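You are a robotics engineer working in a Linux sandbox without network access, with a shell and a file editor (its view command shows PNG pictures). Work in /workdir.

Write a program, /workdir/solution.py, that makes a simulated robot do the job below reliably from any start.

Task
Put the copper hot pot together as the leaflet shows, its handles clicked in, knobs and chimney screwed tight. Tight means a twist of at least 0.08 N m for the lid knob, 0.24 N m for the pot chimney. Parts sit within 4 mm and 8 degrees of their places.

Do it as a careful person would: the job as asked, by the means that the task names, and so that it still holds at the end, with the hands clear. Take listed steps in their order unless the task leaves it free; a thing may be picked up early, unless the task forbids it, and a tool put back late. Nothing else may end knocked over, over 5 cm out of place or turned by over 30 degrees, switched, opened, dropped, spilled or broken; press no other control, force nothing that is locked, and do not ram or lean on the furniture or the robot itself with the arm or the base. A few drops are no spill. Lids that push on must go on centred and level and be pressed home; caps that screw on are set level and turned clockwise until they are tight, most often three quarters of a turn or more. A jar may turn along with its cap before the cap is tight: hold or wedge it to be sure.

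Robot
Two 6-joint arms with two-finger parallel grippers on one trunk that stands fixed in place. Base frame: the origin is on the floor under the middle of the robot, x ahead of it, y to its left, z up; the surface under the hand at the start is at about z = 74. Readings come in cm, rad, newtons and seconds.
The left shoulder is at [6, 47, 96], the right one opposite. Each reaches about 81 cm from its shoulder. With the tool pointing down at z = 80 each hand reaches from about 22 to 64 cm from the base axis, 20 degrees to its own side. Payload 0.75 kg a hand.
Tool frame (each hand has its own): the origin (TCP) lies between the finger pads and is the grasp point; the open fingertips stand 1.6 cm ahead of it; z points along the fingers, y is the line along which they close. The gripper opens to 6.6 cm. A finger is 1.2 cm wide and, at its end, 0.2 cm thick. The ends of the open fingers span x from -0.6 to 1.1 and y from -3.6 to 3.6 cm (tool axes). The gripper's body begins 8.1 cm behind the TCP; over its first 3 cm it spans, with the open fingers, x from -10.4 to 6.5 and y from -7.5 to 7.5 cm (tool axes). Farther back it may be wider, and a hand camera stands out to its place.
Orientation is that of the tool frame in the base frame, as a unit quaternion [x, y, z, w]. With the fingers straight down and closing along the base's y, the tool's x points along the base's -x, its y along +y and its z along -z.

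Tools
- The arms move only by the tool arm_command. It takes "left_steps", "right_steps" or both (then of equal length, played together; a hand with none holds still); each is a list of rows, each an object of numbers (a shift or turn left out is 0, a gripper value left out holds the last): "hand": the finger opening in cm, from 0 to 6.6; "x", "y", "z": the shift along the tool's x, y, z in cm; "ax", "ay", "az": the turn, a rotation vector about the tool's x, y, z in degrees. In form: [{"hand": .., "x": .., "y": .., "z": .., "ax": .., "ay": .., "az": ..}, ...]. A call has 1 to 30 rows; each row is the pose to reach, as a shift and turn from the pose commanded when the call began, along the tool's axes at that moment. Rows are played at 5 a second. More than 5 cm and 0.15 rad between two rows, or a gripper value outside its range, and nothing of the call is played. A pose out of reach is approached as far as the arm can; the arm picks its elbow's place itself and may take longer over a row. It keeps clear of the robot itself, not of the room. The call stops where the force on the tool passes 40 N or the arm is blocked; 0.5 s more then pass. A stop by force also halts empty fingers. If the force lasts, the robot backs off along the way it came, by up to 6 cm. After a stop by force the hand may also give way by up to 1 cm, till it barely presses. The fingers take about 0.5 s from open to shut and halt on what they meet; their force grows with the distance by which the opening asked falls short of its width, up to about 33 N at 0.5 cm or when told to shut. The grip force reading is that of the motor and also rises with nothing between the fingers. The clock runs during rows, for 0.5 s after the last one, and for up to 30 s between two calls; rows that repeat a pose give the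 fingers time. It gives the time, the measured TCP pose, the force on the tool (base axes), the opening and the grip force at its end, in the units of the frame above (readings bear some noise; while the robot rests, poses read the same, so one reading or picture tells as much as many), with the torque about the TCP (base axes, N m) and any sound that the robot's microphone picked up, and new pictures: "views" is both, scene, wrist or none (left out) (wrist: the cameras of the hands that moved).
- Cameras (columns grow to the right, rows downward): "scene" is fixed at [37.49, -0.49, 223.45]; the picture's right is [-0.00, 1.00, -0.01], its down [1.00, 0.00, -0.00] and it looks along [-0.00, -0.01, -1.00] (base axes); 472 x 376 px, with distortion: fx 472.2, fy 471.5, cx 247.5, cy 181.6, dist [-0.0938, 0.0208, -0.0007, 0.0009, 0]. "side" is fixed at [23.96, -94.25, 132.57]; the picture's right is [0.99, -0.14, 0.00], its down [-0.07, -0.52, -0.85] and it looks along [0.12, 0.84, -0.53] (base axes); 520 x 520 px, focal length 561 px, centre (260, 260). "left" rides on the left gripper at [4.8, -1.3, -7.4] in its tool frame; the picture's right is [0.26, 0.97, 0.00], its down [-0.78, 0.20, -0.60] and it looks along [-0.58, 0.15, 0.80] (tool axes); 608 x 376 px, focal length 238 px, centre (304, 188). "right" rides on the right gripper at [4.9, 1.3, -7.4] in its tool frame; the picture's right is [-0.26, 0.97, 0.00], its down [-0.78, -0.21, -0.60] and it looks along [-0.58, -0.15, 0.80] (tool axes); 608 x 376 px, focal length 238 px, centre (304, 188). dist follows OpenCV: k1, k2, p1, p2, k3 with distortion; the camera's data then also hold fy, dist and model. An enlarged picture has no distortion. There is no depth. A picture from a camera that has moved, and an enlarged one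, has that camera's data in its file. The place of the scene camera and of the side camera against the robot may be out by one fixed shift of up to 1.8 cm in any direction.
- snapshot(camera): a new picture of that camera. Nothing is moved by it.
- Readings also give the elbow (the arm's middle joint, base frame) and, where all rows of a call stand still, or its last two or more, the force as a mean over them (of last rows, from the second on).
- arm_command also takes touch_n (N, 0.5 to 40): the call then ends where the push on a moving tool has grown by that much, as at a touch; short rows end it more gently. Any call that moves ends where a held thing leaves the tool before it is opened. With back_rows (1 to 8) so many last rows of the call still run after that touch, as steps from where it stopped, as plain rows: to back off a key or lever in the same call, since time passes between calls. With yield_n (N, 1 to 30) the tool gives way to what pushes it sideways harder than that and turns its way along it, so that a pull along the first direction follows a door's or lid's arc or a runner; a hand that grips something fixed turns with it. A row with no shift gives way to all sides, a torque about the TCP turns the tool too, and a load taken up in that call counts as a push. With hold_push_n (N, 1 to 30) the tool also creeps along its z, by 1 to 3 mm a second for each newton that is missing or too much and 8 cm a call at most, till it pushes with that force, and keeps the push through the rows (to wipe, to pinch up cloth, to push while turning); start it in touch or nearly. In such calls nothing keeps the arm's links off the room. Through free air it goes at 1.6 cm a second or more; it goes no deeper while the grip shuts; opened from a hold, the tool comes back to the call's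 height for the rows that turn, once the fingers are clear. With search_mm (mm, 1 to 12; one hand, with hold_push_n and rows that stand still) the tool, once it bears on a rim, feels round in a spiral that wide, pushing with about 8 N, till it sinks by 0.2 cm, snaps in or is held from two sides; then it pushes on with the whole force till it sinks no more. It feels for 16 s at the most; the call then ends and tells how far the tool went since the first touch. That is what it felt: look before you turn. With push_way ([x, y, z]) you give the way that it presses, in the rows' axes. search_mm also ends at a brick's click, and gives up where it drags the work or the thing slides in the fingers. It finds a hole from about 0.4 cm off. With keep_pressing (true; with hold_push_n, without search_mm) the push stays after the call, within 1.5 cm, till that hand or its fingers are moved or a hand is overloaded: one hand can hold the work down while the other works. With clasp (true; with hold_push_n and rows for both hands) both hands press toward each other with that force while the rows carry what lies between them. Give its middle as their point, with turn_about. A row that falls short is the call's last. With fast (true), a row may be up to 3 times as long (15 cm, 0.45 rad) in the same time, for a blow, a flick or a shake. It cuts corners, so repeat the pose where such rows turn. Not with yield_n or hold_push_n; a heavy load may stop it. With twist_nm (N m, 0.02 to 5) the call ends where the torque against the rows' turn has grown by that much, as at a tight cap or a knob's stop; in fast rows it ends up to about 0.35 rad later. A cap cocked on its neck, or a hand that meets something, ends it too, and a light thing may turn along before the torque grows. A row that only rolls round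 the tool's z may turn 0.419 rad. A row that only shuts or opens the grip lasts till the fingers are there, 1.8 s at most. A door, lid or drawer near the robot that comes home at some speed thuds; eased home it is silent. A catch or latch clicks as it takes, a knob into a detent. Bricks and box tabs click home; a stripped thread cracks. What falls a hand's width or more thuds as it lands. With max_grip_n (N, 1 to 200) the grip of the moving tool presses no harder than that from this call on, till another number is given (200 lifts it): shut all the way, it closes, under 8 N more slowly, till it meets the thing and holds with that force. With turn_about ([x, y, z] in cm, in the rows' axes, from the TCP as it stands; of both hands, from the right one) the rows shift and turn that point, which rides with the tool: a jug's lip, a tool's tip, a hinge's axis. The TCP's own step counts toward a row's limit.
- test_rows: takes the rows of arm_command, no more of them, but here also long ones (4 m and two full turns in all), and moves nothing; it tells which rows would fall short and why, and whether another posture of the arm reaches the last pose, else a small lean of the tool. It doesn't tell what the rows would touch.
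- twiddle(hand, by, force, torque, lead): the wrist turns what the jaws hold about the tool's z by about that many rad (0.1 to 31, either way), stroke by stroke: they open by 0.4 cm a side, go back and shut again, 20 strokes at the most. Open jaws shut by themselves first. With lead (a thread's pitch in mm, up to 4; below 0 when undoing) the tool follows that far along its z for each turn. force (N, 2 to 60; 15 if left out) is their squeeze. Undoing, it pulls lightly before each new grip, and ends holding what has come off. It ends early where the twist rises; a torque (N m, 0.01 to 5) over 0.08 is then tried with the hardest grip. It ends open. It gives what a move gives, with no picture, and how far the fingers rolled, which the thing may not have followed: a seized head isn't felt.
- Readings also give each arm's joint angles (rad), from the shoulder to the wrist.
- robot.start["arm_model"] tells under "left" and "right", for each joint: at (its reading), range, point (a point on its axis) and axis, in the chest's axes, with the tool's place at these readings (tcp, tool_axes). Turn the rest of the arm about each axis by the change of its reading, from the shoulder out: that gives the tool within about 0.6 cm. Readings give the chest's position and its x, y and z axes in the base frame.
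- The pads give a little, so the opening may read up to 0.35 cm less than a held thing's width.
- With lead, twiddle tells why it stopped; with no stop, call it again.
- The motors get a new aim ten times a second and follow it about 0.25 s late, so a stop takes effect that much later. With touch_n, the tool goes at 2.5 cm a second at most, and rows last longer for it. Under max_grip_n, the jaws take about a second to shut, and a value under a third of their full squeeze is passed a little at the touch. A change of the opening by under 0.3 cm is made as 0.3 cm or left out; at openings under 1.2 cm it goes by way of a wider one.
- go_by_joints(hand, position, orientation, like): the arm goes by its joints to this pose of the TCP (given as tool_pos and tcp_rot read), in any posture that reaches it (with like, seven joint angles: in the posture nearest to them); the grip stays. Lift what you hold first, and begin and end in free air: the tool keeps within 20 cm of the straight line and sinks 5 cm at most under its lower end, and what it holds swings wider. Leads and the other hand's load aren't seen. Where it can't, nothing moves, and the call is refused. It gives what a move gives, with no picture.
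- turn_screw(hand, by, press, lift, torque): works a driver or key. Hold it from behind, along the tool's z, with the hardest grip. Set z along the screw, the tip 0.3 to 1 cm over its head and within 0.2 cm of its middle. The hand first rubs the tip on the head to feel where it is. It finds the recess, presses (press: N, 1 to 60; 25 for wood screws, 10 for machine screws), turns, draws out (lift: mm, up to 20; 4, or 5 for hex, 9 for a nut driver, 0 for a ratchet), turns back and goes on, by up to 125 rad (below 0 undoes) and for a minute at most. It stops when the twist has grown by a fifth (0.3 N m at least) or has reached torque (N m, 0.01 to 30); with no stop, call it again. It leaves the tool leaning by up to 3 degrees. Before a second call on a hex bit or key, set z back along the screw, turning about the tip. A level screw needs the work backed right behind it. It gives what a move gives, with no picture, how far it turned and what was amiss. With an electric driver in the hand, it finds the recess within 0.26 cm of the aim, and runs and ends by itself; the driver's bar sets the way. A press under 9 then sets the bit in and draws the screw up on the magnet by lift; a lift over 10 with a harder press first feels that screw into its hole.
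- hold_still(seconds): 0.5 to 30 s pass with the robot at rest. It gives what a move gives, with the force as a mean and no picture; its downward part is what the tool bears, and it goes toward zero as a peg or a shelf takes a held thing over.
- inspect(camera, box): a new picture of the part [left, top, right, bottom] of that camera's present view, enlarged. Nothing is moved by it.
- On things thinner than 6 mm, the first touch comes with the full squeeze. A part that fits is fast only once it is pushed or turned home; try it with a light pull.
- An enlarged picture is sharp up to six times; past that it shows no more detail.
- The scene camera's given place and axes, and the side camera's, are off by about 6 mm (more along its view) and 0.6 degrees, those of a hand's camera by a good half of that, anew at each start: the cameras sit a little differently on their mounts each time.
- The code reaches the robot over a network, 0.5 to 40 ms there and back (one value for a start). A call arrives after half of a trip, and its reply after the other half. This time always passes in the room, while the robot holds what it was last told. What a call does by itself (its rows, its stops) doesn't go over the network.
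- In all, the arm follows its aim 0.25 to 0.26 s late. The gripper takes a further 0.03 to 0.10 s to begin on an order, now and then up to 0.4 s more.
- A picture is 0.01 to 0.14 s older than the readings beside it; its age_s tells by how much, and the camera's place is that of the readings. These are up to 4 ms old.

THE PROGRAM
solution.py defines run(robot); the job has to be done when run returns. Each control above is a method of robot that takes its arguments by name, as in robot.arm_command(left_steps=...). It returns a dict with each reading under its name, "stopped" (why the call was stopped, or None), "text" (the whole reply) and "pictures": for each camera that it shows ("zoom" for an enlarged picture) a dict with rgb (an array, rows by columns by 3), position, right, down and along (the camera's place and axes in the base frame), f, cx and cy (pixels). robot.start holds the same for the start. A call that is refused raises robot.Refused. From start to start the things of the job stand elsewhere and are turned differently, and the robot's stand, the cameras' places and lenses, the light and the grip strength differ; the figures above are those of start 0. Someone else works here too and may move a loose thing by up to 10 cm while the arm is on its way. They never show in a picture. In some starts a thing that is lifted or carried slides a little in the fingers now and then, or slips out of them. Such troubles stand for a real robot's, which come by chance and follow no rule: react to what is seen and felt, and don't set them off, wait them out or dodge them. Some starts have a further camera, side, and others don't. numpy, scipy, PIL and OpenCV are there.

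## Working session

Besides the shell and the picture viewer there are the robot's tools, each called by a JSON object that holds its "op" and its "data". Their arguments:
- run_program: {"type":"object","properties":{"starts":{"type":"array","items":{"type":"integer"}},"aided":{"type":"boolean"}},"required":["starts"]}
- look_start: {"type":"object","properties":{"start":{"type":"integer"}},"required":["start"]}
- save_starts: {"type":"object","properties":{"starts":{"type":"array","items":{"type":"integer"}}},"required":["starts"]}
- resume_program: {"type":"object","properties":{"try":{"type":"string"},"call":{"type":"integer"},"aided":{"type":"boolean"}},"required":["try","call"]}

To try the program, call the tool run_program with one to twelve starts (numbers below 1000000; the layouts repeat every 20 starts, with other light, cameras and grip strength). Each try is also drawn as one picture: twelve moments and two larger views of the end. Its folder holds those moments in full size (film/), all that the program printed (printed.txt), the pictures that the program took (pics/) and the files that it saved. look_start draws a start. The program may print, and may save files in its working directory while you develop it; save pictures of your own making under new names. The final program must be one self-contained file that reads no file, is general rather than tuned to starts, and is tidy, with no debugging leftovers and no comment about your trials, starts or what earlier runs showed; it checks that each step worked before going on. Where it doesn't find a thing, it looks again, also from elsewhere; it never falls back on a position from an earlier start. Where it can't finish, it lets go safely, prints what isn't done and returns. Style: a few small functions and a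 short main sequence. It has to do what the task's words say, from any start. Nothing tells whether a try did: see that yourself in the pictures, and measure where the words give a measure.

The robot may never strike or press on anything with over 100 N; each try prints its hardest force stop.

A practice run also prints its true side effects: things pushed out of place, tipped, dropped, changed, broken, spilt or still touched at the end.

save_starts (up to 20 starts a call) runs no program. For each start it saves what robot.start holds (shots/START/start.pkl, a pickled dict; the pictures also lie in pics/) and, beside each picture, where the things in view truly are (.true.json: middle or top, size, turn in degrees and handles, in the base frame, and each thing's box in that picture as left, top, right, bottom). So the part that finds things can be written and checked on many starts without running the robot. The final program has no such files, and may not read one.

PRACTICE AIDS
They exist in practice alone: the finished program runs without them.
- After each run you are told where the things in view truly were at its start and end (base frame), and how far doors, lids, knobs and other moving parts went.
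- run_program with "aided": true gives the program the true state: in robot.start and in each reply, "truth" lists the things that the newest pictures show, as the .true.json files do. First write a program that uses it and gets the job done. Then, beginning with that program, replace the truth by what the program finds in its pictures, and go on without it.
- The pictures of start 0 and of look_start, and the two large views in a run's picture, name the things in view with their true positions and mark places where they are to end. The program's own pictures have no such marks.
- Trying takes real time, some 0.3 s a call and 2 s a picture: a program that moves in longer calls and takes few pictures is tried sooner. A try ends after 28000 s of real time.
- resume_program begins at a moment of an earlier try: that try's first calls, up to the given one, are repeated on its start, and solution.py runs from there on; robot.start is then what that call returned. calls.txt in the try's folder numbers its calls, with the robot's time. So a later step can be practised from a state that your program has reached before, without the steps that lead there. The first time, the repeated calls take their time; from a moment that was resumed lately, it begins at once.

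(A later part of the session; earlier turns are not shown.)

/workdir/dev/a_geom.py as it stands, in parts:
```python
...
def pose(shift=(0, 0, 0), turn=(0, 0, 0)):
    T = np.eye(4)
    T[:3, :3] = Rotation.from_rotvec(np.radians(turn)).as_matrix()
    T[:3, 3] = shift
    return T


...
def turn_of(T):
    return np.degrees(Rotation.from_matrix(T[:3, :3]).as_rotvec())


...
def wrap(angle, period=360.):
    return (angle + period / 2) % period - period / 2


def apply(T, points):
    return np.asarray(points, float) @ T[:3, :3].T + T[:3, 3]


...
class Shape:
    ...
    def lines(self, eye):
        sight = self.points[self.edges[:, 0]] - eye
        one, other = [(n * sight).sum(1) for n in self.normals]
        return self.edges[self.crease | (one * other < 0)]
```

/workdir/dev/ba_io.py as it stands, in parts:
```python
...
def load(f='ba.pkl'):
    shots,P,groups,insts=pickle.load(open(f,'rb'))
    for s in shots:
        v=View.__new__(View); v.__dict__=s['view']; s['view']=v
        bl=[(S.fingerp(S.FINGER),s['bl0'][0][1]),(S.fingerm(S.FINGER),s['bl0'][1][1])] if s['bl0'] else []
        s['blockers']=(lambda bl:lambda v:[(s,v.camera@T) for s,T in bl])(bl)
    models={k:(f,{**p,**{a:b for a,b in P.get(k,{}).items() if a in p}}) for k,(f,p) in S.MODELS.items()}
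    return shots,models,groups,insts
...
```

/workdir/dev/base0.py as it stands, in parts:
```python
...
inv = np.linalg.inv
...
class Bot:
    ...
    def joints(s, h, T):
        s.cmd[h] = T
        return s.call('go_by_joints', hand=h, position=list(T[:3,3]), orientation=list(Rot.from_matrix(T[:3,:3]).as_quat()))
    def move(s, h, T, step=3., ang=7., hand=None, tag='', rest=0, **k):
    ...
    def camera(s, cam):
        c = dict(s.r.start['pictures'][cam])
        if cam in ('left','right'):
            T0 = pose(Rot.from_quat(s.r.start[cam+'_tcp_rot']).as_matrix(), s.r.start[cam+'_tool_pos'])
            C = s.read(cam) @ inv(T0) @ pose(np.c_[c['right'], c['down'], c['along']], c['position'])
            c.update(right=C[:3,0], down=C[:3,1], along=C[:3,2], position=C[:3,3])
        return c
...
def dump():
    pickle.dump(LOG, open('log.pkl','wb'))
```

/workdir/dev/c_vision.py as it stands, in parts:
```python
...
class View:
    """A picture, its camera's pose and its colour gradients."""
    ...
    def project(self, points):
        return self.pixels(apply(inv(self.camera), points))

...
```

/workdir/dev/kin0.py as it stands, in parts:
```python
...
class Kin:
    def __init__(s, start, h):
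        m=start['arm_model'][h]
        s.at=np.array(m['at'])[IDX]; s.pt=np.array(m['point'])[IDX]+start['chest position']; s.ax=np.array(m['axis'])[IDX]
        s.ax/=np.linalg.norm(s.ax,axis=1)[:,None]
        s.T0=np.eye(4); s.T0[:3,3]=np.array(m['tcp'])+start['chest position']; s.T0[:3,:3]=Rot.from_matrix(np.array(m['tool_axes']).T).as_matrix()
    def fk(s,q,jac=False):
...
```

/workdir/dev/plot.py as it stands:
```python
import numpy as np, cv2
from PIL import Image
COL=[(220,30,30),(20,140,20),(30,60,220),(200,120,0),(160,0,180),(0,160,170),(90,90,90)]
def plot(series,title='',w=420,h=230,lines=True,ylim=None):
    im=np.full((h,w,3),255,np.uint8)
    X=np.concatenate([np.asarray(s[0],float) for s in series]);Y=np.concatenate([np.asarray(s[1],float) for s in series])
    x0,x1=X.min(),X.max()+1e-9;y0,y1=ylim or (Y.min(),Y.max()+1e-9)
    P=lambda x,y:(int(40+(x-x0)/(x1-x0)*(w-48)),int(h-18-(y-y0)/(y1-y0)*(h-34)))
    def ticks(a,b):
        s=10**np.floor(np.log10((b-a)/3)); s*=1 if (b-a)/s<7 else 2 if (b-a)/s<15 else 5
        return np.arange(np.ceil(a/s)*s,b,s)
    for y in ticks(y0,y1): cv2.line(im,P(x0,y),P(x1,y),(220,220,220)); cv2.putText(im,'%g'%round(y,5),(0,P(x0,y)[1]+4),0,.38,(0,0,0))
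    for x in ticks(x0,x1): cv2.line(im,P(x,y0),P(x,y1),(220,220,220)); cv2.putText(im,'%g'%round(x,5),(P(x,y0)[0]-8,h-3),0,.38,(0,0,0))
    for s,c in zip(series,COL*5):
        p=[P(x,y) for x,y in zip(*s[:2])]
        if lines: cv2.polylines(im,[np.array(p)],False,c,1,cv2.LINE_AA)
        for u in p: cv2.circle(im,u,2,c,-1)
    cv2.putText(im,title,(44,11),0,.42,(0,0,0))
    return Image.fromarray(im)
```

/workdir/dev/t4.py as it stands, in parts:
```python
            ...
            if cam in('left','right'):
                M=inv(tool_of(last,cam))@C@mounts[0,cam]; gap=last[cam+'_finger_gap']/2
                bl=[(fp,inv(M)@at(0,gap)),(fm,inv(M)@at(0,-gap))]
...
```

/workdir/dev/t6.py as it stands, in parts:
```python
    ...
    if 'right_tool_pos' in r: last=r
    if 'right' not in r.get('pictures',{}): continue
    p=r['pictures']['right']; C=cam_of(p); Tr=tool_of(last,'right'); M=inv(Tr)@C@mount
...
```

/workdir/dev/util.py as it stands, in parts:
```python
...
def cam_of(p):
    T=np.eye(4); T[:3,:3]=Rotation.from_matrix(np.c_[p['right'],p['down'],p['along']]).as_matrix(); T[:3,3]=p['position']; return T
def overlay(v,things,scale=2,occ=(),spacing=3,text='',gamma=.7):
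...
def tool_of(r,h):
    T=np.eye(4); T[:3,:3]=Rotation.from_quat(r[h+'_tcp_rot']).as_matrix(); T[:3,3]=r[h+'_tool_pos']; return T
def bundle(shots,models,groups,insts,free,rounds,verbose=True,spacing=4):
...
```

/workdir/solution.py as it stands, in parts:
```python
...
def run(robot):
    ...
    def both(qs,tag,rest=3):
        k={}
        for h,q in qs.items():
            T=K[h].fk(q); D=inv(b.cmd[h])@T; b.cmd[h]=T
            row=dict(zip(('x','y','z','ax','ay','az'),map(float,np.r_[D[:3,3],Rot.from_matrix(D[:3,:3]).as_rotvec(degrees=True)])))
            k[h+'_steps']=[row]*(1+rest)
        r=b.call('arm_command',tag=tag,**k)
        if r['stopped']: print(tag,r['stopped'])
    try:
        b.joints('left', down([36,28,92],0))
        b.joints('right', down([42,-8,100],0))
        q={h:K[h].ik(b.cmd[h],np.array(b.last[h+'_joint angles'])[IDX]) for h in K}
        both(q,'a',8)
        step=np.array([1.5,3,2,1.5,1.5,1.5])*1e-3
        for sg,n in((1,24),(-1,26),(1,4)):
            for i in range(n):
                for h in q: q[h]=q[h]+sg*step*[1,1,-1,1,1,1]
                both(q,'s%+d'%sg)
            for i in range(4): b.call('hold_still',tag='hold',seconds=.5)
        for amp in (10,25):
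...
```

View /workdir/pics/m.png

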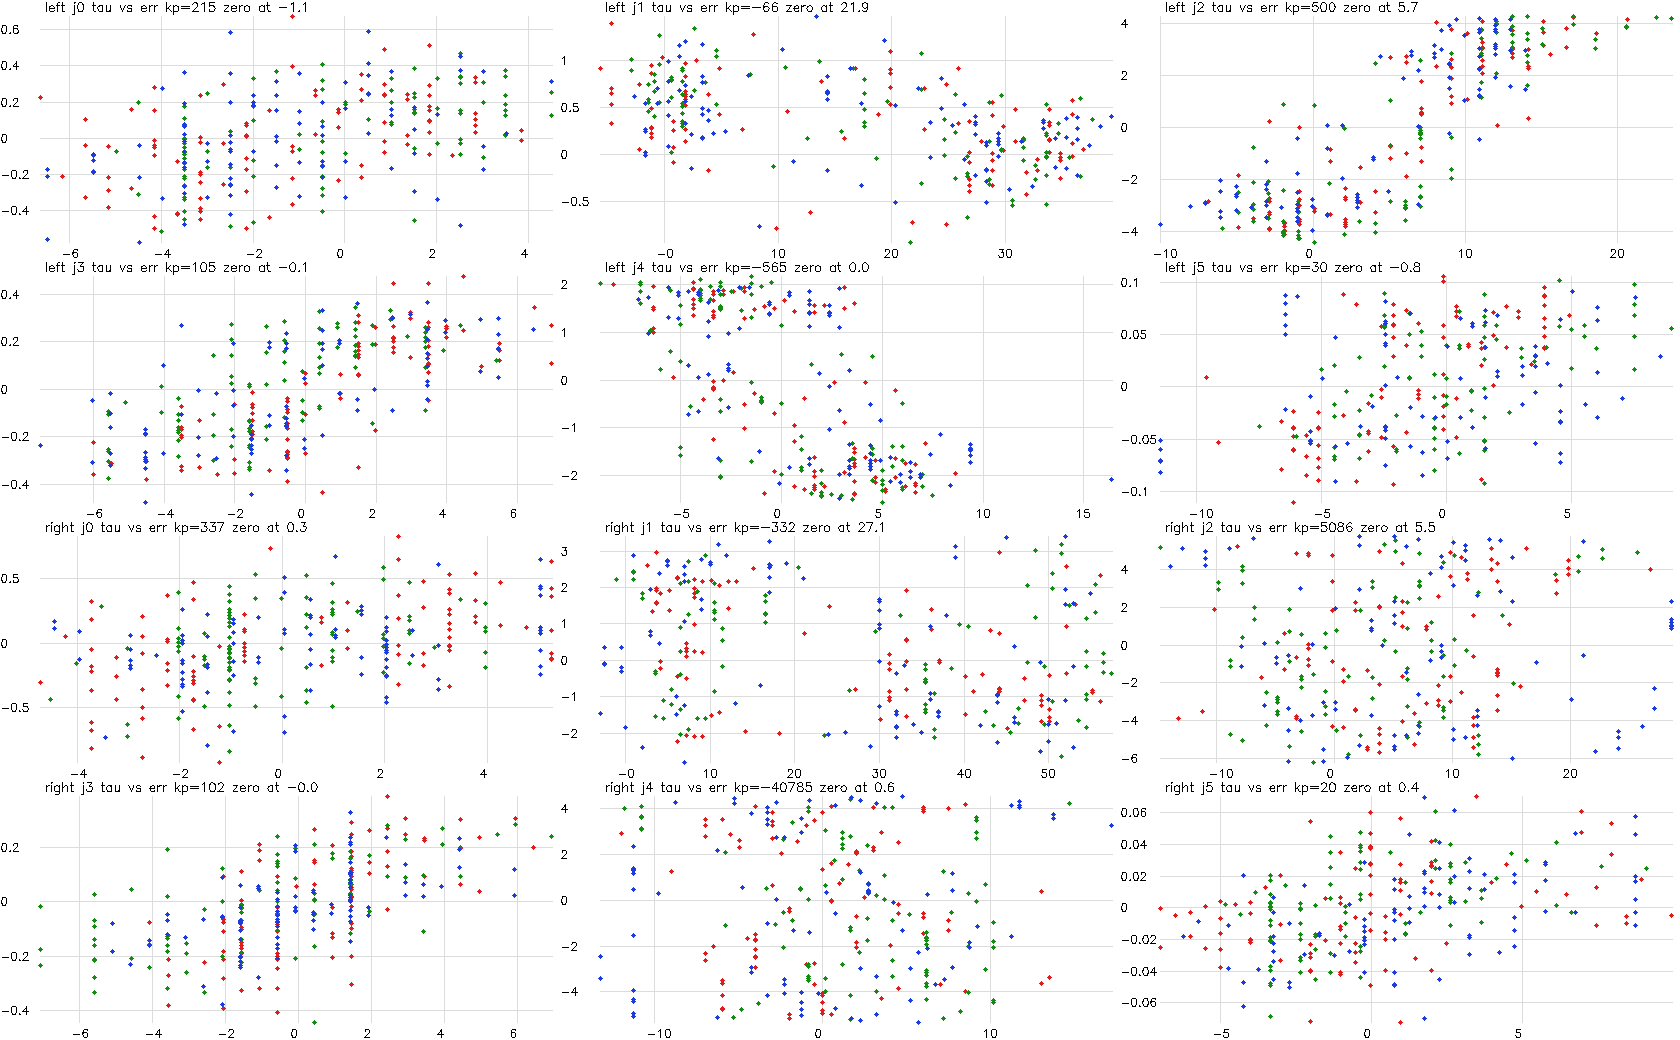

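```bash
cd /workdir
cat > dev/d_arm.py <<'E'


# ---------------------------------------------------------------- the arms

JOINTS = [0, 1, 3, 4, 5, 6]
LEVER = np.array([1, 1, 1, 10, 10, 10.])
# A joint rests off its aim (mrad) by its sag, and trails it by its friction; both grow with the reach of the
# upper arm, the forearm and the hand (columns: constant, then per cm of each).
SAG = np.array([[0, 0, 0, 0], [0, .726, .42, .16], [0, 0, .15, .1], [0, 0, 0, 0], [1, 0, 0, .1], [0, 0, 0, 0]])
DRAG = np.array([[2.7, 0, 0, 0], [8.2, .363, .21, .08], [5, 0, .09, .05], [1.7, 0, 0, 0], [4, 0, 0, .05], [3, 0, 0, 0]])


class Mishap(Exception):
    """Something did not go as expected; the step has to be looked at afresh."""


def frame_of(axes, origin):
    T = np.eye(4)
    T[:3, :3], T[:3, 3] = Rotation.from_matrix(np.array(axes).T).as_matrix(), origin
    return T


def camera_of(picture):
    return frame_of([picture[k] for k in ("right", "down", "along")], picture["position"])


def gap_between(T, goal):
    """Shifts (cm) and turns (rad) along the world's axes that lead from poses to their goals."""
    turn = goal[..., :3, :3] @ np.swapaxes(T[..., :3, :3], -1, -2)
    return np.concatenate([goal[..., :3, 3] - T[..., :3, 3], Rotation.from_matrix(turn).as_rotvec()], -1)


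class Arm:
    """An arm with its soft joints, and with the errors of its readings as far as its camera has shown them."""

    def __init__(self, robot, side):
        self.robot, self.side = robot, side
        start, model = robot.start, robot.start["arm_model"][side]
        chest = frame_of(start["chest axes"], start["chest position"])
        self.zero, self.limits = np.array(model["at"])[JOINTS], np.array(model["range"])[JOINTS]
        self.pivots, axes = apply(chest, model["point"])[JOINTS], np.array(model["axis"])[JOINTS] @ chest[:3, :3].T
        self.axes, self.home = axes / norm(axes, axis=1, keepdims=True), chest @ frame_of(model["tool_axes"], model["tcp"])
        self.shoulder = self.pivots[1]
        self.given_mount = self.mount = inv(self.home) @ camera_of(start["pictures"][side])
        self.errors, self.trim = np.zeros(9), np.zeros((2, 6))
        self.q, self.aim = self.zero, None
        self.note(start)

    def chain(self, q):
        """Tool poses, Jacobians and joint places for rows of joint angles."""
        q = np.atleast_2d(q)
        turn, shift, axes, places = np.eye(3)[None], np.zeros((len(q), 3)), [], []
        for axis, pivot, angle in zip(self.axes, self.pivots, (q - self.zero).T):
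            places.append(turn @ pivot + shift)
            turn = turn @ Rotation.from_rotvec(angle[:, None] * axis).as_matrix()
            shift = places[-1] - turn @ pivot
            axes.append(turn @ axis)
        T = np.tile(np.eye(4), (len(q), 1, 1))
        T[:, :3, :3], T[:, :3, 3] = turn, shift
        T, axes, places = T @ self.home, np.stack(axes, 1), np.stack(places, 1)
        return T, np.concatenate([np.cross(axes, T[:, None, :3, 3] - places), axes], 2).transpose(0, 2, 1), places

    def true_chain(self, q):
        T, J, places = self.chain(q + self.errors[:6])
        T[:, :3, 3] += self.errors[6:]
        return T, J, places + self.errors[6:]

    def solve(self, goals, q, chain=None, rounds=12, damping=.02):
        """Joint angles near q for rows of poses, and by how much they miss them."""
        q = np.atleast_2d(q) + np.zeros((len(goals), 6))
        for _ in range(rounds):
            T, J, _ = (chain or self.true_chain)(q)
            miss, J = gap_between(T, goals) * LEVER, J * LEVER[:, None]
            back = J.transpose(0, 2, 1)
            step = np.linalg.solve(back @ J + damping ** 2 * np.eye(6), back @ miss[..., None])[..., 0]
            q = q + step / np.maximum(1, abs(step[:, :5]).max(1, keepdims=True) / .4)
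            q[:, 2] = np.maximum(q[:, 2], .3)
        return q, norm(miss, axis=1)

    def postures(self, goals):
        """The usual posture (elbow up, hand hanging) for rows of poses."""
        out = goals[:, :2, 3] - 20 * goals[:, :2, 2] - self.shoulder[:2]
        then = self.pivots[4, :2] - self.shoulder[:2]
        swing = wrap(np.arctan2(out[:, 1], out[:, 0]) - np.arctan2(then[1], then[0]), 2 * np.pi)
        q = np.tile([self.zero[0], .4, 1.6, 0, 1.1, 0], (len(goals), 1))
        q[:, 0] += swing * self.axes[0, 2]
        hand = np.swapaxes(self.true_chain(q)[0][:, :3, :3], 1, 2) @ goals[:, :3, :3]
        q[:, 5] = np.arctan2(hand[:, 1, 0] - hand[:, 0, 1], hand[:, 0, 0] + hand[:, 1, 1]) * np.sign(self.axes[5] @ self.home[:3, 2])
        q, miss = self.solve(goals, q, rounds=14, damping=.3)
        q[:, 5] = wrap(q[:, 5], 2 * np.pi)
        return q, miss

    def note(self, reply):
        """Takes in the readings of a reply."""
        read = lambda name: np.array(reply[f"{self.side}_{name}"])
        T = frame_of(Rotation.from_quat(read("tcp_rot")).as_matrix().T, read("tool_pos"))
        self.q = self.solve(T[None], read("joint angles")[JOINTS], self.chain, 3, .5)[0][0]
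        self.gap, self.force, self.torque = float(read("finger_gap")), read("ft_force"), read("torque")

    @property
    def tool(self):
        return self.true_chain(self.q)[0][0]

    def lag(self, q, way):
        """How far the joints stay off their aims while they turn these ways (-1 to 1)."""
        T, J, places = self.chain(q)
        outward = np.cross(J[:, 3:, 1], (0, 0, 1))
        stations = np.stack([places[:, 1], places[:, 2], places[:, 4], T[:, :3, 3]], 1)
        reach = np.c_[np.ones(len(q)), (np.diff(stations, axis=1) * outward[:, None]).sum(2)]
        return (reach @ SAG.T - way * (reach @ DRAG.T)) / 1000 + (1 + way) / 2 * self.trim[1] + (1 - way) / 2 * self.trim[0]

    def call(self, control, **arguments):
        reply = getattr(self.robot, control)(**arguments)
        self.note(reply)
        if reply["stopped"]:
            self.aim = None
            raise Mishap(f"the {self.side} arm stopped: {reply['stopped']}")
        return reply

    def swing_to(self, goal):
        """Goes by the joints through free air, which also makes the commanded pose known."""
        q = self.postures(goal[None])[0]
        aim = self.chain(q)[0][0]
        self.call("go_by_joints", hand=self.side, position=aim[:3, 3].tolist(),
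                  orientation=Rotation.from_matrix(aim[:3, :3]).as_quat().tolist(), like=np.insert(q[0], 2, 0).tolist())
        self.aim, self.aim_q = aim, q[0]

    def play(self, aims, rest=0, **options):
        """Sends joint aims as rows."""
        aims = np.vstack([aims] + [aims[-1]] * rest)
        for part in np.split(aims, range(30, len(aims), 30)):
            poses = self.chain(part)[0]
            rows = [dict(zip(("x", "y", "z", "ax", "ay", "az"), np.r_[D[:3, 3], turn_of(D)].tolist()), **options.get("grip", {}))
                    for D in inv(self.aim) @ poses]
            self.aim, self.aim_q = poses[-1], part[-1]
            self.call("arm_command", **{self.side + "_steps": rows}, **{k: v for k, v in options.items() if k != "grip"})

    def follow(self, path, speed, rest=3, **options):
        """Runs along rows of joint angles at a speed in cm/s, with each joint's aim ahead by its lag."""
        way = np.clip(np.diff(np.vstack([self.q, path]), axis=0) * len(path) / .0006, -1, 1)
        aims = np.vstack([self.aim_q, path - self.lag(path, way)])
        sent, meant = [gap_between(T[:-1], T[1:]) for T in (self.chain(aims)[0], self.chain(np.vstack([self.q, path]))[0])]
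        rows = np.max([norm(sent[:, :3], axis=1) / 4.3, norm(sent[:, 3:], axis=1) / .13, norm(meant[:, :3], axis=1) * 5 / speed], 0)
        rows = np.r_[0, np.cumsum(rows + 1e-9)]
        times = np.linspace(0, rows[-1], int(rows[-1]) + 2)[1:]
        self.play(np.array([np.interp(times, rows, a) for a in aims.T]).T, rest, **options)
        return way[-1]

    def line(self, q, end, count=12):
        """Joint angles between two postures that keep the tool on a straight line."""
        share = np.linspace(0, 1, count + 1)[:, None]
        path = q + share * (end - q)
        poses = self.true_chain(path)[0]
        poses[:, :3, 3] = poses[0, :3, 3] + share * (poses[-1, :3, 3] - poses[0, :3, 3])
        return self.solve(poses[1:], path[1:], rounds=4, damping=.5)[0]

    def move(self, *goals, speed=18., **options):
        """Goes through the poses on straight lines."""
        q, path = self.q, []
        for goal in goals:
            near = norm(gap_between(self.true_chain(q)[0][0], goal) * LEVER) < 4
            end, miss = self.solve(goal[None], q, damping=.3) if near else self.postures(goal[None])
            if miss[0] > 1:
                raise Mishap(f"a pose is out of the {self.side} arm's reach")
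            path.append(self.line(q, end[0]))
            q = end[0]
        return self.follow(np.vstack(path), speed, **options)

    def reach(self, goal, point=(0, 0, 0), within=.05, speed=10., tries=5):
        """Goes through free air to a pose and corrects till a point of the tool is there, sideways most of all."""
        way = self.move(goal, speed=speed)
        for left in range(tries, -1, -1):
            step = self.solve(goal[None], self.q, rounds=1, damping=3.)[0]
            self.trim = np.clip(self.trim - .6 * step_share(way) * (step - self.q), -.012, .012)
            miss = (apply(goal, point) - apply(self.tool, point)) * (1, 1, .3)
            if norm(miss) < within or not left:
                return norm(miss)
            way = self.follow(step, speed)

    def grip(self, gap, rest=3, **options):
        self.play(self.aim_q[None], rest, grip={"hand": float(gap)}, **options)


def step_share(way):
    return np.array([way < -.99, way > .99])
E
cat > dev/hooks.py <<'E'


# ================================================================ DEV HOOKS
import pickle as _pk, time as _tm, traceback as _tb
np.set_printoptions(precision=2, suppress=True, linewidth=170)
LOG = []
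def mark(tag, **k):
    LOG.append(dict(name='mark', tag=tag, n=NCALL[0], **k))
NCALL = [0]
class Spy:
    def __init__(s, robot):
        s._r = robot; s.start = robot.start; s.Refused = robot.Refused
        LOG.append(dict(name='start', tag='', reply=_pack(robot.start), n=0))
    def __getattr__(s, name):
        def f(**k):
            r = getattr(s._r, name)(**k); NCALL[0] += 1
            LOG.append(dict(name=name, tag='', args=k, reply=_pack(r), n=NCALL[0], wall=_tm.time()))
            return r
        return f
def _pack(r):
    r = dict(r)
    if r.get('pictures'):
        r['pictures'] = {c: {**p, 'rgb': cv2.imencode('.png', np.ascontiguousarray(p['rgb']), [cv2.IMWRITE_PNG_COMPRESSION, 1])[1]} for c, p in r['pictures'].items()}
    return r
_run = run
def run(robot):
    try:
        _run(Spy(robot))
    except BaseException:
        print(_tb.format_exc()[-900:])
    finally:
        _pk.dump(LOG, open('log.pkl', 'wb'))
E
cat > dev/build.py <<'E'
import sys
parts=sys.argv[1:]
open('/workdir/solution.py','w').write(''.join(open(f'/workdir/dev/{p}.py').read() for p in parts))
E
cat > dev/p_probe1.py <<'E'

def hand_pose(place, heading=0., pitch=0.):
    return at(*place, heading) @ pose(turn=(0, 180 - pitch, 0))

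def run(robot):
    A = {s: Arm(robot, s) for s in ('left', 'right')}
    truth = {}
    for t in robot.start['truth']: truth.setdefault(t['name'], []).append(np.array(t['centre']))
    for s, y in (('left', 1), ('right', -1)):
        A[s].swing_to(hand_pose((10, 22 * y, 105), -90 * y))
    robot.snapshot(camera='scene')
    p = robot.start['pictures']['scene']; v = View(p, camera_of(p))
    for y in (-46, -24, -2, 20, 40):
        c = v.project([[43, y, 76]])[0]; hh = v.f * 21 / norm(v.camera[:3, 3] - (43, y, 76)); hw = hh * v.size[0] / v.size[1]
        c = np.clip(c, (hw, hh), v.size - (hw, hh))
        robot.inspect(camera='scene', box=[int(round(a)) for a in (c[0] - hw, c[1] - hh, c[0] + hw, c[1] + hh)])
    rng = np.random.default_rng(int(p['f'] * 10))
    pot = truth['copper hot pot'][0]
    for s, y in (('right', -1), ('left', 1)):
        a = A[s]
        a.move(hand_pose((22, 22 * y, 105), -30 * y)); a.grip(6.6); robot.snapshot(camera=s)
        for k in range(9):
            for _ in range(100):
                if k < 5: P = np.r_[rng.uniform(28, 52), rng.uniform(15, 48) * y, rng.uniform(86, 93)]
                else: P = np.r_[pot[:2] + rng.uniform(-9, 2, 2) * (1, -y), rng.uniform(93, 99)]
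                az = np.degrees(np.arctan2(*(P - a.shoulder)[1::-1]))
                G = hand_pose(P, az + rng.uniform(-120, 120) * (k % 2) + rng.uniform(-30, 30), rng.uniform(0, 35) * (k % 2 == 0))
                q, miss = a.postures(G[None])
                if miss[0] < .05 and q[0, 2] > .75 and q[0, 4] > .4: break
            else: continue
            up = a.tool.copy(); up[2, 3] = max(up[2, 3], 97 if k >= 5 else 93)
            try:
                f0 = a.follow
                def spy(path, *x, **kw):
                    w = f0(path, *x, **kw); mark('follow', side=s, goal=path[-1], way=w, q=a.q.copy(), aim=a.aim_q.copy(), trim=a.trim.copy(), G=G, tool=a.tool); return w
                a.follow = spy
                if k == 5: a.move(hand_pose((26, 18 * y, 98), -50 * y), rest=0)
                mark('reach', side=s, miss=a.reach(G, speed=18, within=.04))
                robot.snapshot(camera=s)
                if k % 2:
                    G = at(0, 0, -1) @ G
                    mark('reach', side=s, miss=a.reach(G, within=.04, tries=2))
            except Mishap as e: print(e)
            del a.follow
        a.move(hand_pose((10, 22 * y, 105), -90 * y))
E
python3 dev/build.py a_geom b_shapes c_vision d_arm p_probe1 hooks && cat > dev/fake.py <<'E'
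import pickle,sys,numpy as np
sys.path.insert(0,'/workdir')
import solution as S
class Fake:
    class Refused(Exception): pass
    def __init__(s,n):
        s.start=pickle.load(open(f'/workdir/shots/{n}/start.pkl','rb')); s.A={h:S.Arm(s,h) for h in('left','right')}; s.r=dict(s.start); s.t=0
        import json,glob
        s.start['truth']=[t for f in glob.glob(f'/workdir/shots/{n}/pics/*.true.json') for t in json.load(open(f))['things']]
    def put(s,h,T):
        a=s.A[h]; q,m=a.solve(T[None],a.q); assert m[0]<.05,m; a.q=q[0]; a.aim=T
        assert (abs(q[0,3:])<3.05).all(),q
        s.r[h+'_tool_pos']=T[:3,3]; s.r[h+'_tcp_rot']=S.Rotation.from_matrix(T[:3,:3]).as_quat(); s.r[h+'_joint angles']=np.insert(q[0],2,0)
    def go_by_joints(s,hand,position,orientation,like):
        s.A[hand].q=np.array(like)[S.JOINTS]; s.put(hand,S.frame_of(S.Rotation.from_quat(orientation).as_matrix().T,position)); return dict(s.r)
    def arm_command(s,**k):
        for h in s.A:
            T0=P=s.A[h].aim
            for r in k.get(h+'_steps',[]):
                T=T0@S.pose([r[a] for a in 'xyz'],[r['a'+a] for a in 'xyz']); g=S.gap_between(P,T); P=T; s.t+=.2
                assert S.norm(g[:3])<5 and S.norm(g[3:])<.15,g
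                s.put(h,T)
        s.t+=.5
        return dict(s.r)
    def snapshot(s,camera): return {}
    def inspect(s,camera,box): return {}
if __name__=='__main__':
    f=Fake(0); S.run(f); print(f.t)
E
cd /tmp && time python3 /workdir/dev/fake.py
```

```text
110.70000000000077
real	0m9.862s
user	0m9.227s
sys	0m0.299s
```

{"op": "run_program", "data": {"starts": [0,1,4,8,10,14,16,18], "aided": true}}

```text
start 0: the program ran to its end; ended at 162 s after 117 calls; force stops 0; side effects: none; picture: runs/007_start0/film.png
truly, at the start (base frame, cm): copper hot pot middle [44.5, -8.0, 81.2], turned -90.0 degrees; ash pan middle [27.5, 16.5, 76.0], turned -180.0 degrees; fire grate middle [34.2, -31.0, 78.5], turned -93.0 degrees; charcoal stick middle [33.8, -40.0, 78.1], turned -93.0 degrees; broth divider middle [31.1, -52.0, 76.9], turned -93.0 degrees; broth divider middle [35.1, -52.2, 76.9], turned -93.0 degrees; broth divider middle [39.1, -52.4, 76.9], turned -93.0 degrees; broth divider middle [43.1, -52.6, 76.9], turned -93.0 degrees; half lid middle [37.5, 17.5, 75.9], turned -90.0 degrees; half lid middle [50.3, 17.5, 75.9], turned -90.0 degrees; draught pipe middle [55.6, -33.1, 76.9], turned -93.0 degrees; damper cap middle [52.1, -42.9, 76.1], turned -93.0 degrees; loop handle middle [42.0, 34.5, 77.3], turned -90.0 degrees; loop handle middle [51.0, 34.5, 77.3], turned -90.0 degrees; lid knob middle [27.0, 34.5, 75.7], turned -90.0 degrees; lid knob middle [33.0, 34.5, 75.7], turned -90.0 degrees
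truly, at the end (base frame, cm): copper hot pot middle [39.2, -6.4, 81.2], turned -93.0 degrees; ash pan middle [27.5, 16.5, 76.0], turned -180.0 degrees; fire grate middle [34.2, -31.0, 78.5], turned -93.0 degrees; charcoal stick middle [33.8, -40.0, 78.1], turned -93.0 degrees; broth divider middle [31.1, -52.0, 76.9], turned -93.0 degrees; broth divider middle [35.1, -52.2, 76.9], turned -93.0 degrees; broth divider middle [39.1, -52.4, 76.9], turned -93.0 degrees; broth divider middle [43.1, -52.6, 76.9], turned -93.0 degrees; half lid middle [37.5, 17.5, 75.9], turned -90.0 degrees; half lid middle [50.3, 17.5, 75.9], turned -90.0 degrees; draught pipe middle [55.6, -33.1, 76.9], turned -93.0 degrees; damper cap middle [52.1, -42.9, 76.1], turned -93.0 degrees; loop handle middle [42.0, 34.5, 77.3], turned -90.0 degrees; loop handle middle [51.0, 34.5, 77.3], turned -90.0 degrees; lid knob middle [27.0, 34.5, 75.7], turned -90.0 degrees; lid knob middle [33.0, 34.5, 75.7], turned -90.0 degrees

start 1: the program ran to its end; ended at 188 s after 138 calls; force stops 0; side effects: none; picture: runs/007_start1/film.png
truly, at the start (base frame, cm): copper hot pot middle [49.5, -8.0, 81.2], turned -90.0 degrees; ash pan middle [32.9, 17.7, 76.0], turned 178.0 degrees; fire grate middle [39.9, -28.4, 78.5], turned -105.0 degrees; charcoal stick middle [37.6, -37.1, 78.1], turned -105.0 degrees; broth divider middle [32.5, -48.3, 76.9], turned -105.0 degrees; broth divider middle [36.4, -49.3, 76.9], turned -105.0 degrees; broth divider middle [40.3, -50.4, 76.9], turned -105.0 degrees; broth divider middle [44.1, -51.4, 76.9], turned -105.0 degrees; half lid middle [42.9, 18.2, 75.9], turned -92.0 degrees; half lid middle [55.7, 17.7, 75.9], turned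 -92.0 degrees; draught pipe middle [60.4, -34.9, 76.9], turned -105.0 degrees; damper cap middle [54.9, -43.8, 76.1], turned -105.0 degrees; loop handle middle [48.2, 35.0, 77.3], turned -92.0 degrees; loop handle middle [57.2, 34.6, 77.3], turned -92.0 degrees; lid knob middle [33.2, 35.7, 75.7], turned -92.0 degrees; lid knob middle [39.2, 35.4, 75.7], turned -92.0 degrees
truly, at the end (base frame, cm): copper hot pot middle [49.5, -8.0, 81.2], turned -90.0 degrees; ash pan middle [32.9, 17.7, 76.0], turned 178.0 degrees; fire grate middle [39.9, -28.4, 78.5], turned -105.0 degrees; charcoal stick middle [37.6, -37.1, 78.1], turned -105.0 degrees; broth divider middle [32.5, -48.3, 76.9], turned -105.0 degrees; broth divider middle [36.4, -49.3, 76.9], turned -105.0 degrees; broth divider middle [40.3, -50.4, 76.9], turned -105.0 degrees; broth divider middle [44.1, -51.4, 76.9], turned -105.0 degrees; half lid middle [42.9, 18.2, 75.9], turned -92.0 degrees; half lid middle [55.7, 17.7, 75.9], turned -92.0 degrees; draught pipe middle [60.4, -34.9, 76.9], turned -105.0 degrees; damper cap middle [54.9, -43.8, 76.1], turned -105.0 degrees; loop handle middle [48.2, 35.0, 77.3], turned -92.0 degrees; loop handle middle [57.2, 34.6, 77.3], turned -92.0 degrees; lid knob middle [33.2, 35.7, 75.7], turned -92.0 degrees; lid knob middle [39.2, 35.4, 75.7], turned -92.0 degrees

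start 4: the program ran to its end; ended at 188 s after 129 calls; force stops 0; side effects: none; picture: runs/007_start4/film.png
truly, at the start (base frame, cm): copper hot pot middle [44.5, -3.0, 81.2], turned -90.0 degrees; ash pan middle [27.1, 22.7, 76.0], turned -13.0 degrees; fire grate middle [34.3, -26.3, 78.5], turned -94.0 degrees; charcoal stick middle [33.7, -35.3, 78.1], turned -94.0 degrees; broth divider middle [30.9, -47.2, 76.9], turned -94.0 degrees; broth divider middle [34.8, -47.5, 76.9], turned -94.0 degrees; broth divider middle [38.8, -47.8, 76.9], turned -94.0 degrees; broth divider middle [42.8, -48.0, 76.9], turned -94.0 degrees; half lid middle [37.1, 23.5, 75.9], turned -92.0 degrees; half lid middle [49.9, 23.0, 75.9], turned -92.0 degrees; draught pipe middle [55.6, -28.7, 76.9], turned -94.0 degrees; damper cap middle [52.0, -38.5, 76.1], turned -94.0 degrees; loop handle middle [42.4, 40.3, 77.3], turned -92.0 degrees; loop handle middle [51.4, 40.0, 77.3], turned -92.0 degrees; lid knob middle [27.4, 41.0, 75.7], turned -92.0 degrees; lid knob middle [33.4, 40.7, 75.7], turned -92.0 degrees
truly, at the end (base frame, cm): copper hot pot middle [44.5, -3.0, 81.2], turned -90.0 degrees; ash pan middle [27.1, 22.7, 76.0], turned -13.0 degrees; fire grate middle [34.3, -26.3, 78.5], turned -94.0 degrees; charcoal stick middle [33.7, -35.3, 78.1], turned -94.0 degrees; broth divider middle [30.9, -47.2, 76.9], turned -94.0 degrees; broth divider middle [34.8, -47.5, 76.9], turned -94.0 degrees; broth divider middle [38.8, -47.8, 76.9], turned -94.0 degrees; broth divider middle [42.8, -48.0, 76.9], turned -94.0 degrees; half lid middle [37.1, 23.5, 75.9], turned -92.0 degrees; half lid middle [49.9, 23.0, 75.9], turned -92.0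 degrees; draught pipe middle [55.6, -28.7, 76.9], turned -94.0 degrees; damper cap middle [52.0, -38.5, 76.1], turned -94.0 degrees; loop handle middle [42.4, 40.3, 77.3], turned -92.0 degrees; loop handle middle [51.4, 40.0, 77.3], turned -92.0 degrees; lid knob middle [27.4, 41.0, 75.7], turned -92.0 degrees; lid knob middle [33.4, 40.7, 75.7], turned -92.0 degrees

start 8: the program ran to its end; ended at 183 s after 134 calls; force stops 0; side effects: none; picture: runs/007_start8/film.png
truly, at the start (base frame, cm): copper hot pot middle [40.1, 2.1, 81.2], turned -5.0 degrees; ash pan middle [32.7, 26.7, 76.0], turned 179.0 degrees; fire grate middle [34.5, -21.0, 78.5], turned -88.0 degrees; charcoal stick middle [34.8, -30.0, 78.1], turned -88.0 degrees; broth divider middle [33.2, -42.1, 76.9], turned -88.0 degrees; broth divider middle [37.2, -42.0, 76.9], turned -88.0 degrees; broth divider middle [41.2, -41.9, 76.9], turned -88.0 degrees; broth divider middle [45.2, -41.7, 76.9], turned -88.0 degrees; half lid middle [42.7, 27.6, 75.9], turned -91.0 degrees; half lid middle [55.5, 27.4, 75.9], turned -91.0 degrees; draught pipe middle [56.0, -21.3, 76.9], turned -88.0 degrees; damper cap middle [53.4, -31.4, 76.1], turned -88.0 degrees; loop handle middle [47.5, 44.5, 77.3], turned -91.0 degrees; loop handle middle [56.5, 44.4, 77.3], turned -91.0 degrees; lid knob middle [32.5, 44.7, 75.7], turned -91.0 degrees; lid knob middle [38.5, 44.6, 75.7], turned -91.0 degrees
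truly, at the end (base frame, cm): copper hot pot middle [40.1, 2.1, 81.2], turned -5.0 degrees; ash pan middle [32.7, 26.7, 76.0], turned 179.0 degrees; fire grate middle [34.5, -21.0, 78.5], turned -88.0 degrees; charcoal stick middle [34.8, -30.0, 78.1], turned -88.0 degrees; broth divider middle [33.2, -42.1, 76.9], turned -88.0 degrees; broth divider middle [37.2, -42.0, 76.9], turned -88.0 degrees; broth divider middle [41.2, -41.9, 76.9], turned -88.0 degrees; broth divider middle [45.2, -41.7, 76.9], turned -88.0 degrees; half lid middle [42.7, 27.6, 75.9], turned -91.0 degrees; half lid middle [55.5, 27.4, 75.9], turned -91.0 degrees; draught pipe middle [56.0, -21.3, 76.9], turned -88.0 degrees; damper cap middle [53.4, -31.4, 76.1], turned -88.0 degrees; loop handle middle [47.5, 44.5, 77.3], turned -91.0 degrees; loop handle middle [56.5, 44.4, 77.3], turned -91.0 degrees; lid knob middle [32.5, 44.7, 75.7], turned -91.0 degrees; lid knob middle [38.5, 44.6, 75.7], turned -91.0 degrees

start 10: the program ran to its end; ended at 147 s after 107 calls; force stops 0; side effects: none; picture: runs/007_start10/film.png
truly, at the start (base frame, cm): copper hot pot middle [52.7, 2.3, 81.2], turned -172.0 degrees; ash pan middle [32.5, 26.5, 76.0], turned -180.0 degrees; fire grate middle [37.6, -21.8, 78.5], turned -90.0 degrees; charcoal stick middle [37.7, -30.8, 78.1], turned -90.0 degrees; broth divider middle [35.8, -43.0, 76.9], turned -90.0 degrees; broth divider middle [39.8, -42.9, 76.9], turned -90.0 degrees; broth divider middle [43.8, -42.9, 76.9], turned -90.0 degrees; broth divider middle [47.8, -42.9, 76.9], turned -90.0 degrees; half lid middle [42.4, 27.5, 75.9], turned -90.0 degrees; half lid middle [55.2, 27.5, 75.9], turned -90.0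 degrees; draught pipe middle [59.1, -22.7, 76.9], turned -90.0 degrees; damper cap middle [56.2, -32.7, 76.1], turned -90.0 degrees; loop handle middle [47.0, 44.5, 77.3], turned -90.0 degrees; loop handle middle [56.0, 44.5, 77.3], turned -90.0 degrees; lid knob middle [32.0, 44.5, 75.7], turned -90.0 degrees; lid knob middle [38.0, 44.5, 75.7], turned -90.0 degrees
truly, at the end (base frame, cm): copper hot pot middle [52.7, 2.3, 81.2], turned -172.0 degrees; ash pan middle [32.5, 26.5, 76.0], turned -180.0 degrees; fire grate middle [37.6, -21.8, 78.5], turned -90.0 degrees; charcoal stick middle [37.7, -30.8, 78.1], turned -90.0 degrees; broth divider middle [35.8, -43.0, 76.9], turned -90.0 degrees; broth divider middle [39.8, -42.9, 76.9], turned -90.0 degrees; broth divider middle [43.8, -42.9, 76.9], turned -90.0 degrees; broth divider middle [47.8, -42.9, 76.9], turned -90.0 degrees; half lid middle [42.4, 27.5, 75.9], turned -90.0 degrees; half lid middle [55.2, 27.5, 75.9], turned -90.0 degrees; draught pipe middle [59.1, -22.7, 76.9], turned -90.0 degrees; damper cap middle [56.2, -32.7, 76.1], turned -90.0 degrees; loop handle middle [47.0, 44.5, 77.3], turned -90.0 degrees; loop handle middle [56.0, 44.5, 77.3], turned -90.0 degrees; lid knob middle [32.0, 44.5, 75.7], turned -90.0 degrees; lid knob middle [38.0, 44.5, 75.7], turned -90.0 degrees

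start 14: the program ran to its end; ended at 172 s after 126 calls; force stops 0; side effects: none; picture: runs/007_start14/film.png
truly, at the start (base frame, cm): copper hot pot middle [46.2, 2.0, 81.2], turned -174.0 degrees; ash pan middle [32.5, 26.5, 76.0], turned 180.0 degrees; fire grate middle [38.5, -19.3, 78.5], turned -85.0 degrees; charcoal stick middle [39.3, -28.2, 78.1], turned -85.0 degrees; broth divider middle [38.3, -40.5, 76.9], turned -85.0 degrees; broth divider middle [42.3, -40.1, 76.9], turned -85.0 degrees; broth divider middle [46.3, -39.8, 76.9], turned -85.0 degrees; broth divider middle [50.3, -39.5, 76.9], turned -85.0 degrees; half lid middle [42.5, 27.5, 75.9], turned -90.0 degrees; half lid middle [55.3, 27.5, 75.9], turned -90.0 degrees; draught pipe middle [60.0, -18.5, 76.9], turned -85.0 degrees; damper cap middle [57.9, -28.7, 76.1], turned -85.0 degrees; loop handle middle [47.0, 44.5, 77.3], turned -90.0 degrees; loop handle middle [56.0, 44.5, 77.3], turned -90.0 degrees; lid knob middle [32.0, 44.5, 75.7], turned -90.0 degrees; lid knob middle [38.0, 44.5, 75.7], turned -90.0 degrees
truly, at the end (base frame, cm): copper hot pot middle [46.2, 2.0, 81.2], turned -174.0 degrees; ash pan middle [32.5, 26.5, 76.0], turned 180.0 degrees; fire grate middle [38.5, -19.3, 78.5], turned -85.0 degrees; charcoal stick middle [39.3, -28.2, 78.1], turned -85.0 degrees; broth divider middle [38.3, -40.5, 76.9], turned -85.0 degrees; broth divider middle [42.3, -40.1, 76.9], turned -85.0 degrees; broth divider middle [46.3, -39.8, 76.9], turned -85.0 degrees; broth divider middle [50.3, -39.5, 76.9], turned -85.0 degrees; half lid middle [42.5, 27.5, 75.9], turned -90.0 degrees; half lid middle [55.3, 27.5, 75.9], turned -90.0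 degrees; draught pipe middle [60.0, -18.5, 76.9], turned -85.0 degrees; damper cap middle [57.9, -28.7, 76.1], turned -85.0 degrees; loop handle middle [47.0, 44.5, 77.3], turned -90.0 degrees; loop handle middle [56.0, 44.5, 77.3], turned -90.0 degrees; lid knob middle [32.0, 44.5, 75.7], turned -90.0 degrees; lid knob middle [38.0, 44.5, 75.7], turned -90.0 degrees

start 16: the program ran to its end; ended at 184 s after 132 calls; force stops 0; side effects: none; picture: runs/007_start16/film.png
truly, at the start (base frame, cm): copper hot pot middle [54.5, -3.0, 81.2], turned -90.0 degrees; ash pan middle [36.5, 20.4, 76.0], turned 5.0 degrees; fire grate middle [38.6, -23.2, 78.5], turned -87.0 degrees; charcoal stick middle [39.0, -32.2, 78.1], turned -87.0 degrees; broth divider middle [37.6, -44.4, 76.9], turned -87.0 degrees; broth divider middle [41.6, -44.2, 76.9], turned -87.0 degrees; broth divider middle [45.6, -44.0, 76.9], turned -87.0 degrees; broth divider middle [49.6, -43.8, 76.9], turned -87.0 degrees; half lid middle [45.8, 23.4, 75.9], turned -89.0 degrees; half lid middle [58.6, 23.5, 75.9], turned -89.0 degrees; draught pipe middle [60.1, -23.2, 76.9], turned -87.0 degrees; damper cap middle [57.6, -33.3, 76.1], turned -87.0 degrees; loop handle middle [50.2, 40.4, 77.3], turned -89.0 degrees; loop handle middle [59.2, 40.5, 77.3], turned -89.0 degrees; lid knob middle [35.1, 40.2, 75.7], turned -89.0 degrees; lid knob middle [41.1, 40.3, 75.7], turned -89.0 degrees
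truly, at the end (base frame, cm): copper hot pot middle [54.5, -3.0, 81.2], turned -90.0 degrees; ash pan middle [36.5, 20.4, 76.0], turned 5.0 degrees; fire grate middle [38.6, -23.2, 78.5], turned -87.0 degrees; charcoal stick middle [39.0, -32.2, 78.1], turned -87.0 degrees; broth divider middle [37.6, -44.4, 76.9], turned -87.0 degrees; broth divider middle [41.6, -44.2, 76.9], turned -87.0 degrees; broth divider middle [45.6, -44.0, 76.9], turned -87.0 degrees; broth divider middle [49.6, -43.8, 76.9], turned -87.0 degrees; half lid middle [45.8, 23.4, 75.9], turned -89.0 degrees; half lid middle [58.6, 23.5, 75.9], turned -89.0 degrees; draught pipe middle [60.1, -23.2, 76.9], turned -87.0 degrees; damper cap middle [57.6, -33.3, 76.1], turned -87.0 degrees; loop handle middle [50.2, 40.4, 77.3], turned -89.0 degrees; loop handle middle [59.2, 40.5, 77.3], turned -89.0 degrees; lid knob middle [35.1, 40.2, 75.7], turned -89.0 degrees; lid knob middle [41.1, 40.3, 75.7], turned -89.0 degrees

start 18: the program ran to its end; ended at 215 s after 158 calls; force stops 0; side effects: none; picture: runs/007_start18/film.png
truly, at the start (base frame, cm): copper hot pot middle [49.5, 2.0, 81.2], turned -90.0 degrees; ash pan middle [31.4, 27.1, 76.0], turned -179.0 degrees; fire grate middle [40.2, -18.4, 78.5], turned -106.0 degrees; charcoal stick middle [37.6, -27.0, 78.1], turned -106.0 degrees; broth divider middle [32.3, -38.1, 76.9], turned -106.0 degrees; broth divider middle [36.2, -39.2, 76.9], turned -106.0 degrees; broth divider middle [40.0, -40.3, 76.9], turned -106.0 degrees; broth divider middle [43.9, -41.4, 76.9], turned -106.0 degrees; half lid middle [41.4, 28.3, 75.9], turned -89.0 degrees; half lid middle [54.2, 28.4, 75.9], turned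 -89.0 degrees; draught pipe middle [60.5, -25.3, 76.9], turned -106.0 degrees; damper cap middle [54.8, -34.1, 76.1], turned -106.0 degrees; loop handle middle [45.8, 45.3, 77.3], turned -89.0 degrees; loop handle middle [54.8, 45.4, 77.3], turned -89.0 degrees; lid knob middle [30.7, 45.1, 75.7], turned -89.0 degrees; lid knob middle [36.7, 45.2, 75.7], turned -89.0 degrees
truly, at the end (base frame, cm): copper hot pot middle [49.5, 2.0, 81.2], turned -90.0 degrees; ash pan middle [31.4, 27.1, 76.0], turned -179.0 degrees; fire grate middle [40.2, -18.4, 78.5], turned -106.0 degrees; charcoal stick middle [37.6, -27.0, 78.1], turned -106.0 degrees; broth divider middle [32.3, -38.1, 76.9], turned -106.0 degrees; broth divider middle [36.2, -39.2, 76.9], turned -106.0 degrees; broth divider middle [40.0, -40.3, 76.9], turned -106.0 degrees; broth divider middle [43.9, -41.4, 76.9], turned -106.0 degrees; half lid middle [41.4, 28.3, 75.9], turned -89.0 degrees; half lid middle [54.2, 28.4, 75.9], turned -89.0 degrees; draught pipe middle [60.5, -25.3, 76.9], turned -106.0 degrees; damper cap middle [54.8, -34.1, 76.1], turned -106.0 degrees; loop handle middle [45.8, 45.3, 77.3], turned -89.0 degrees; loop handle middle [54.8, 45.4, 77.3], turned -89.0 degrees; lid knob middle [30.7, 45.1, 75.7], turned -89.0 degrees; lid knob middle [36.7, 45.2, 75.7], turned -89.0 degrees
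```

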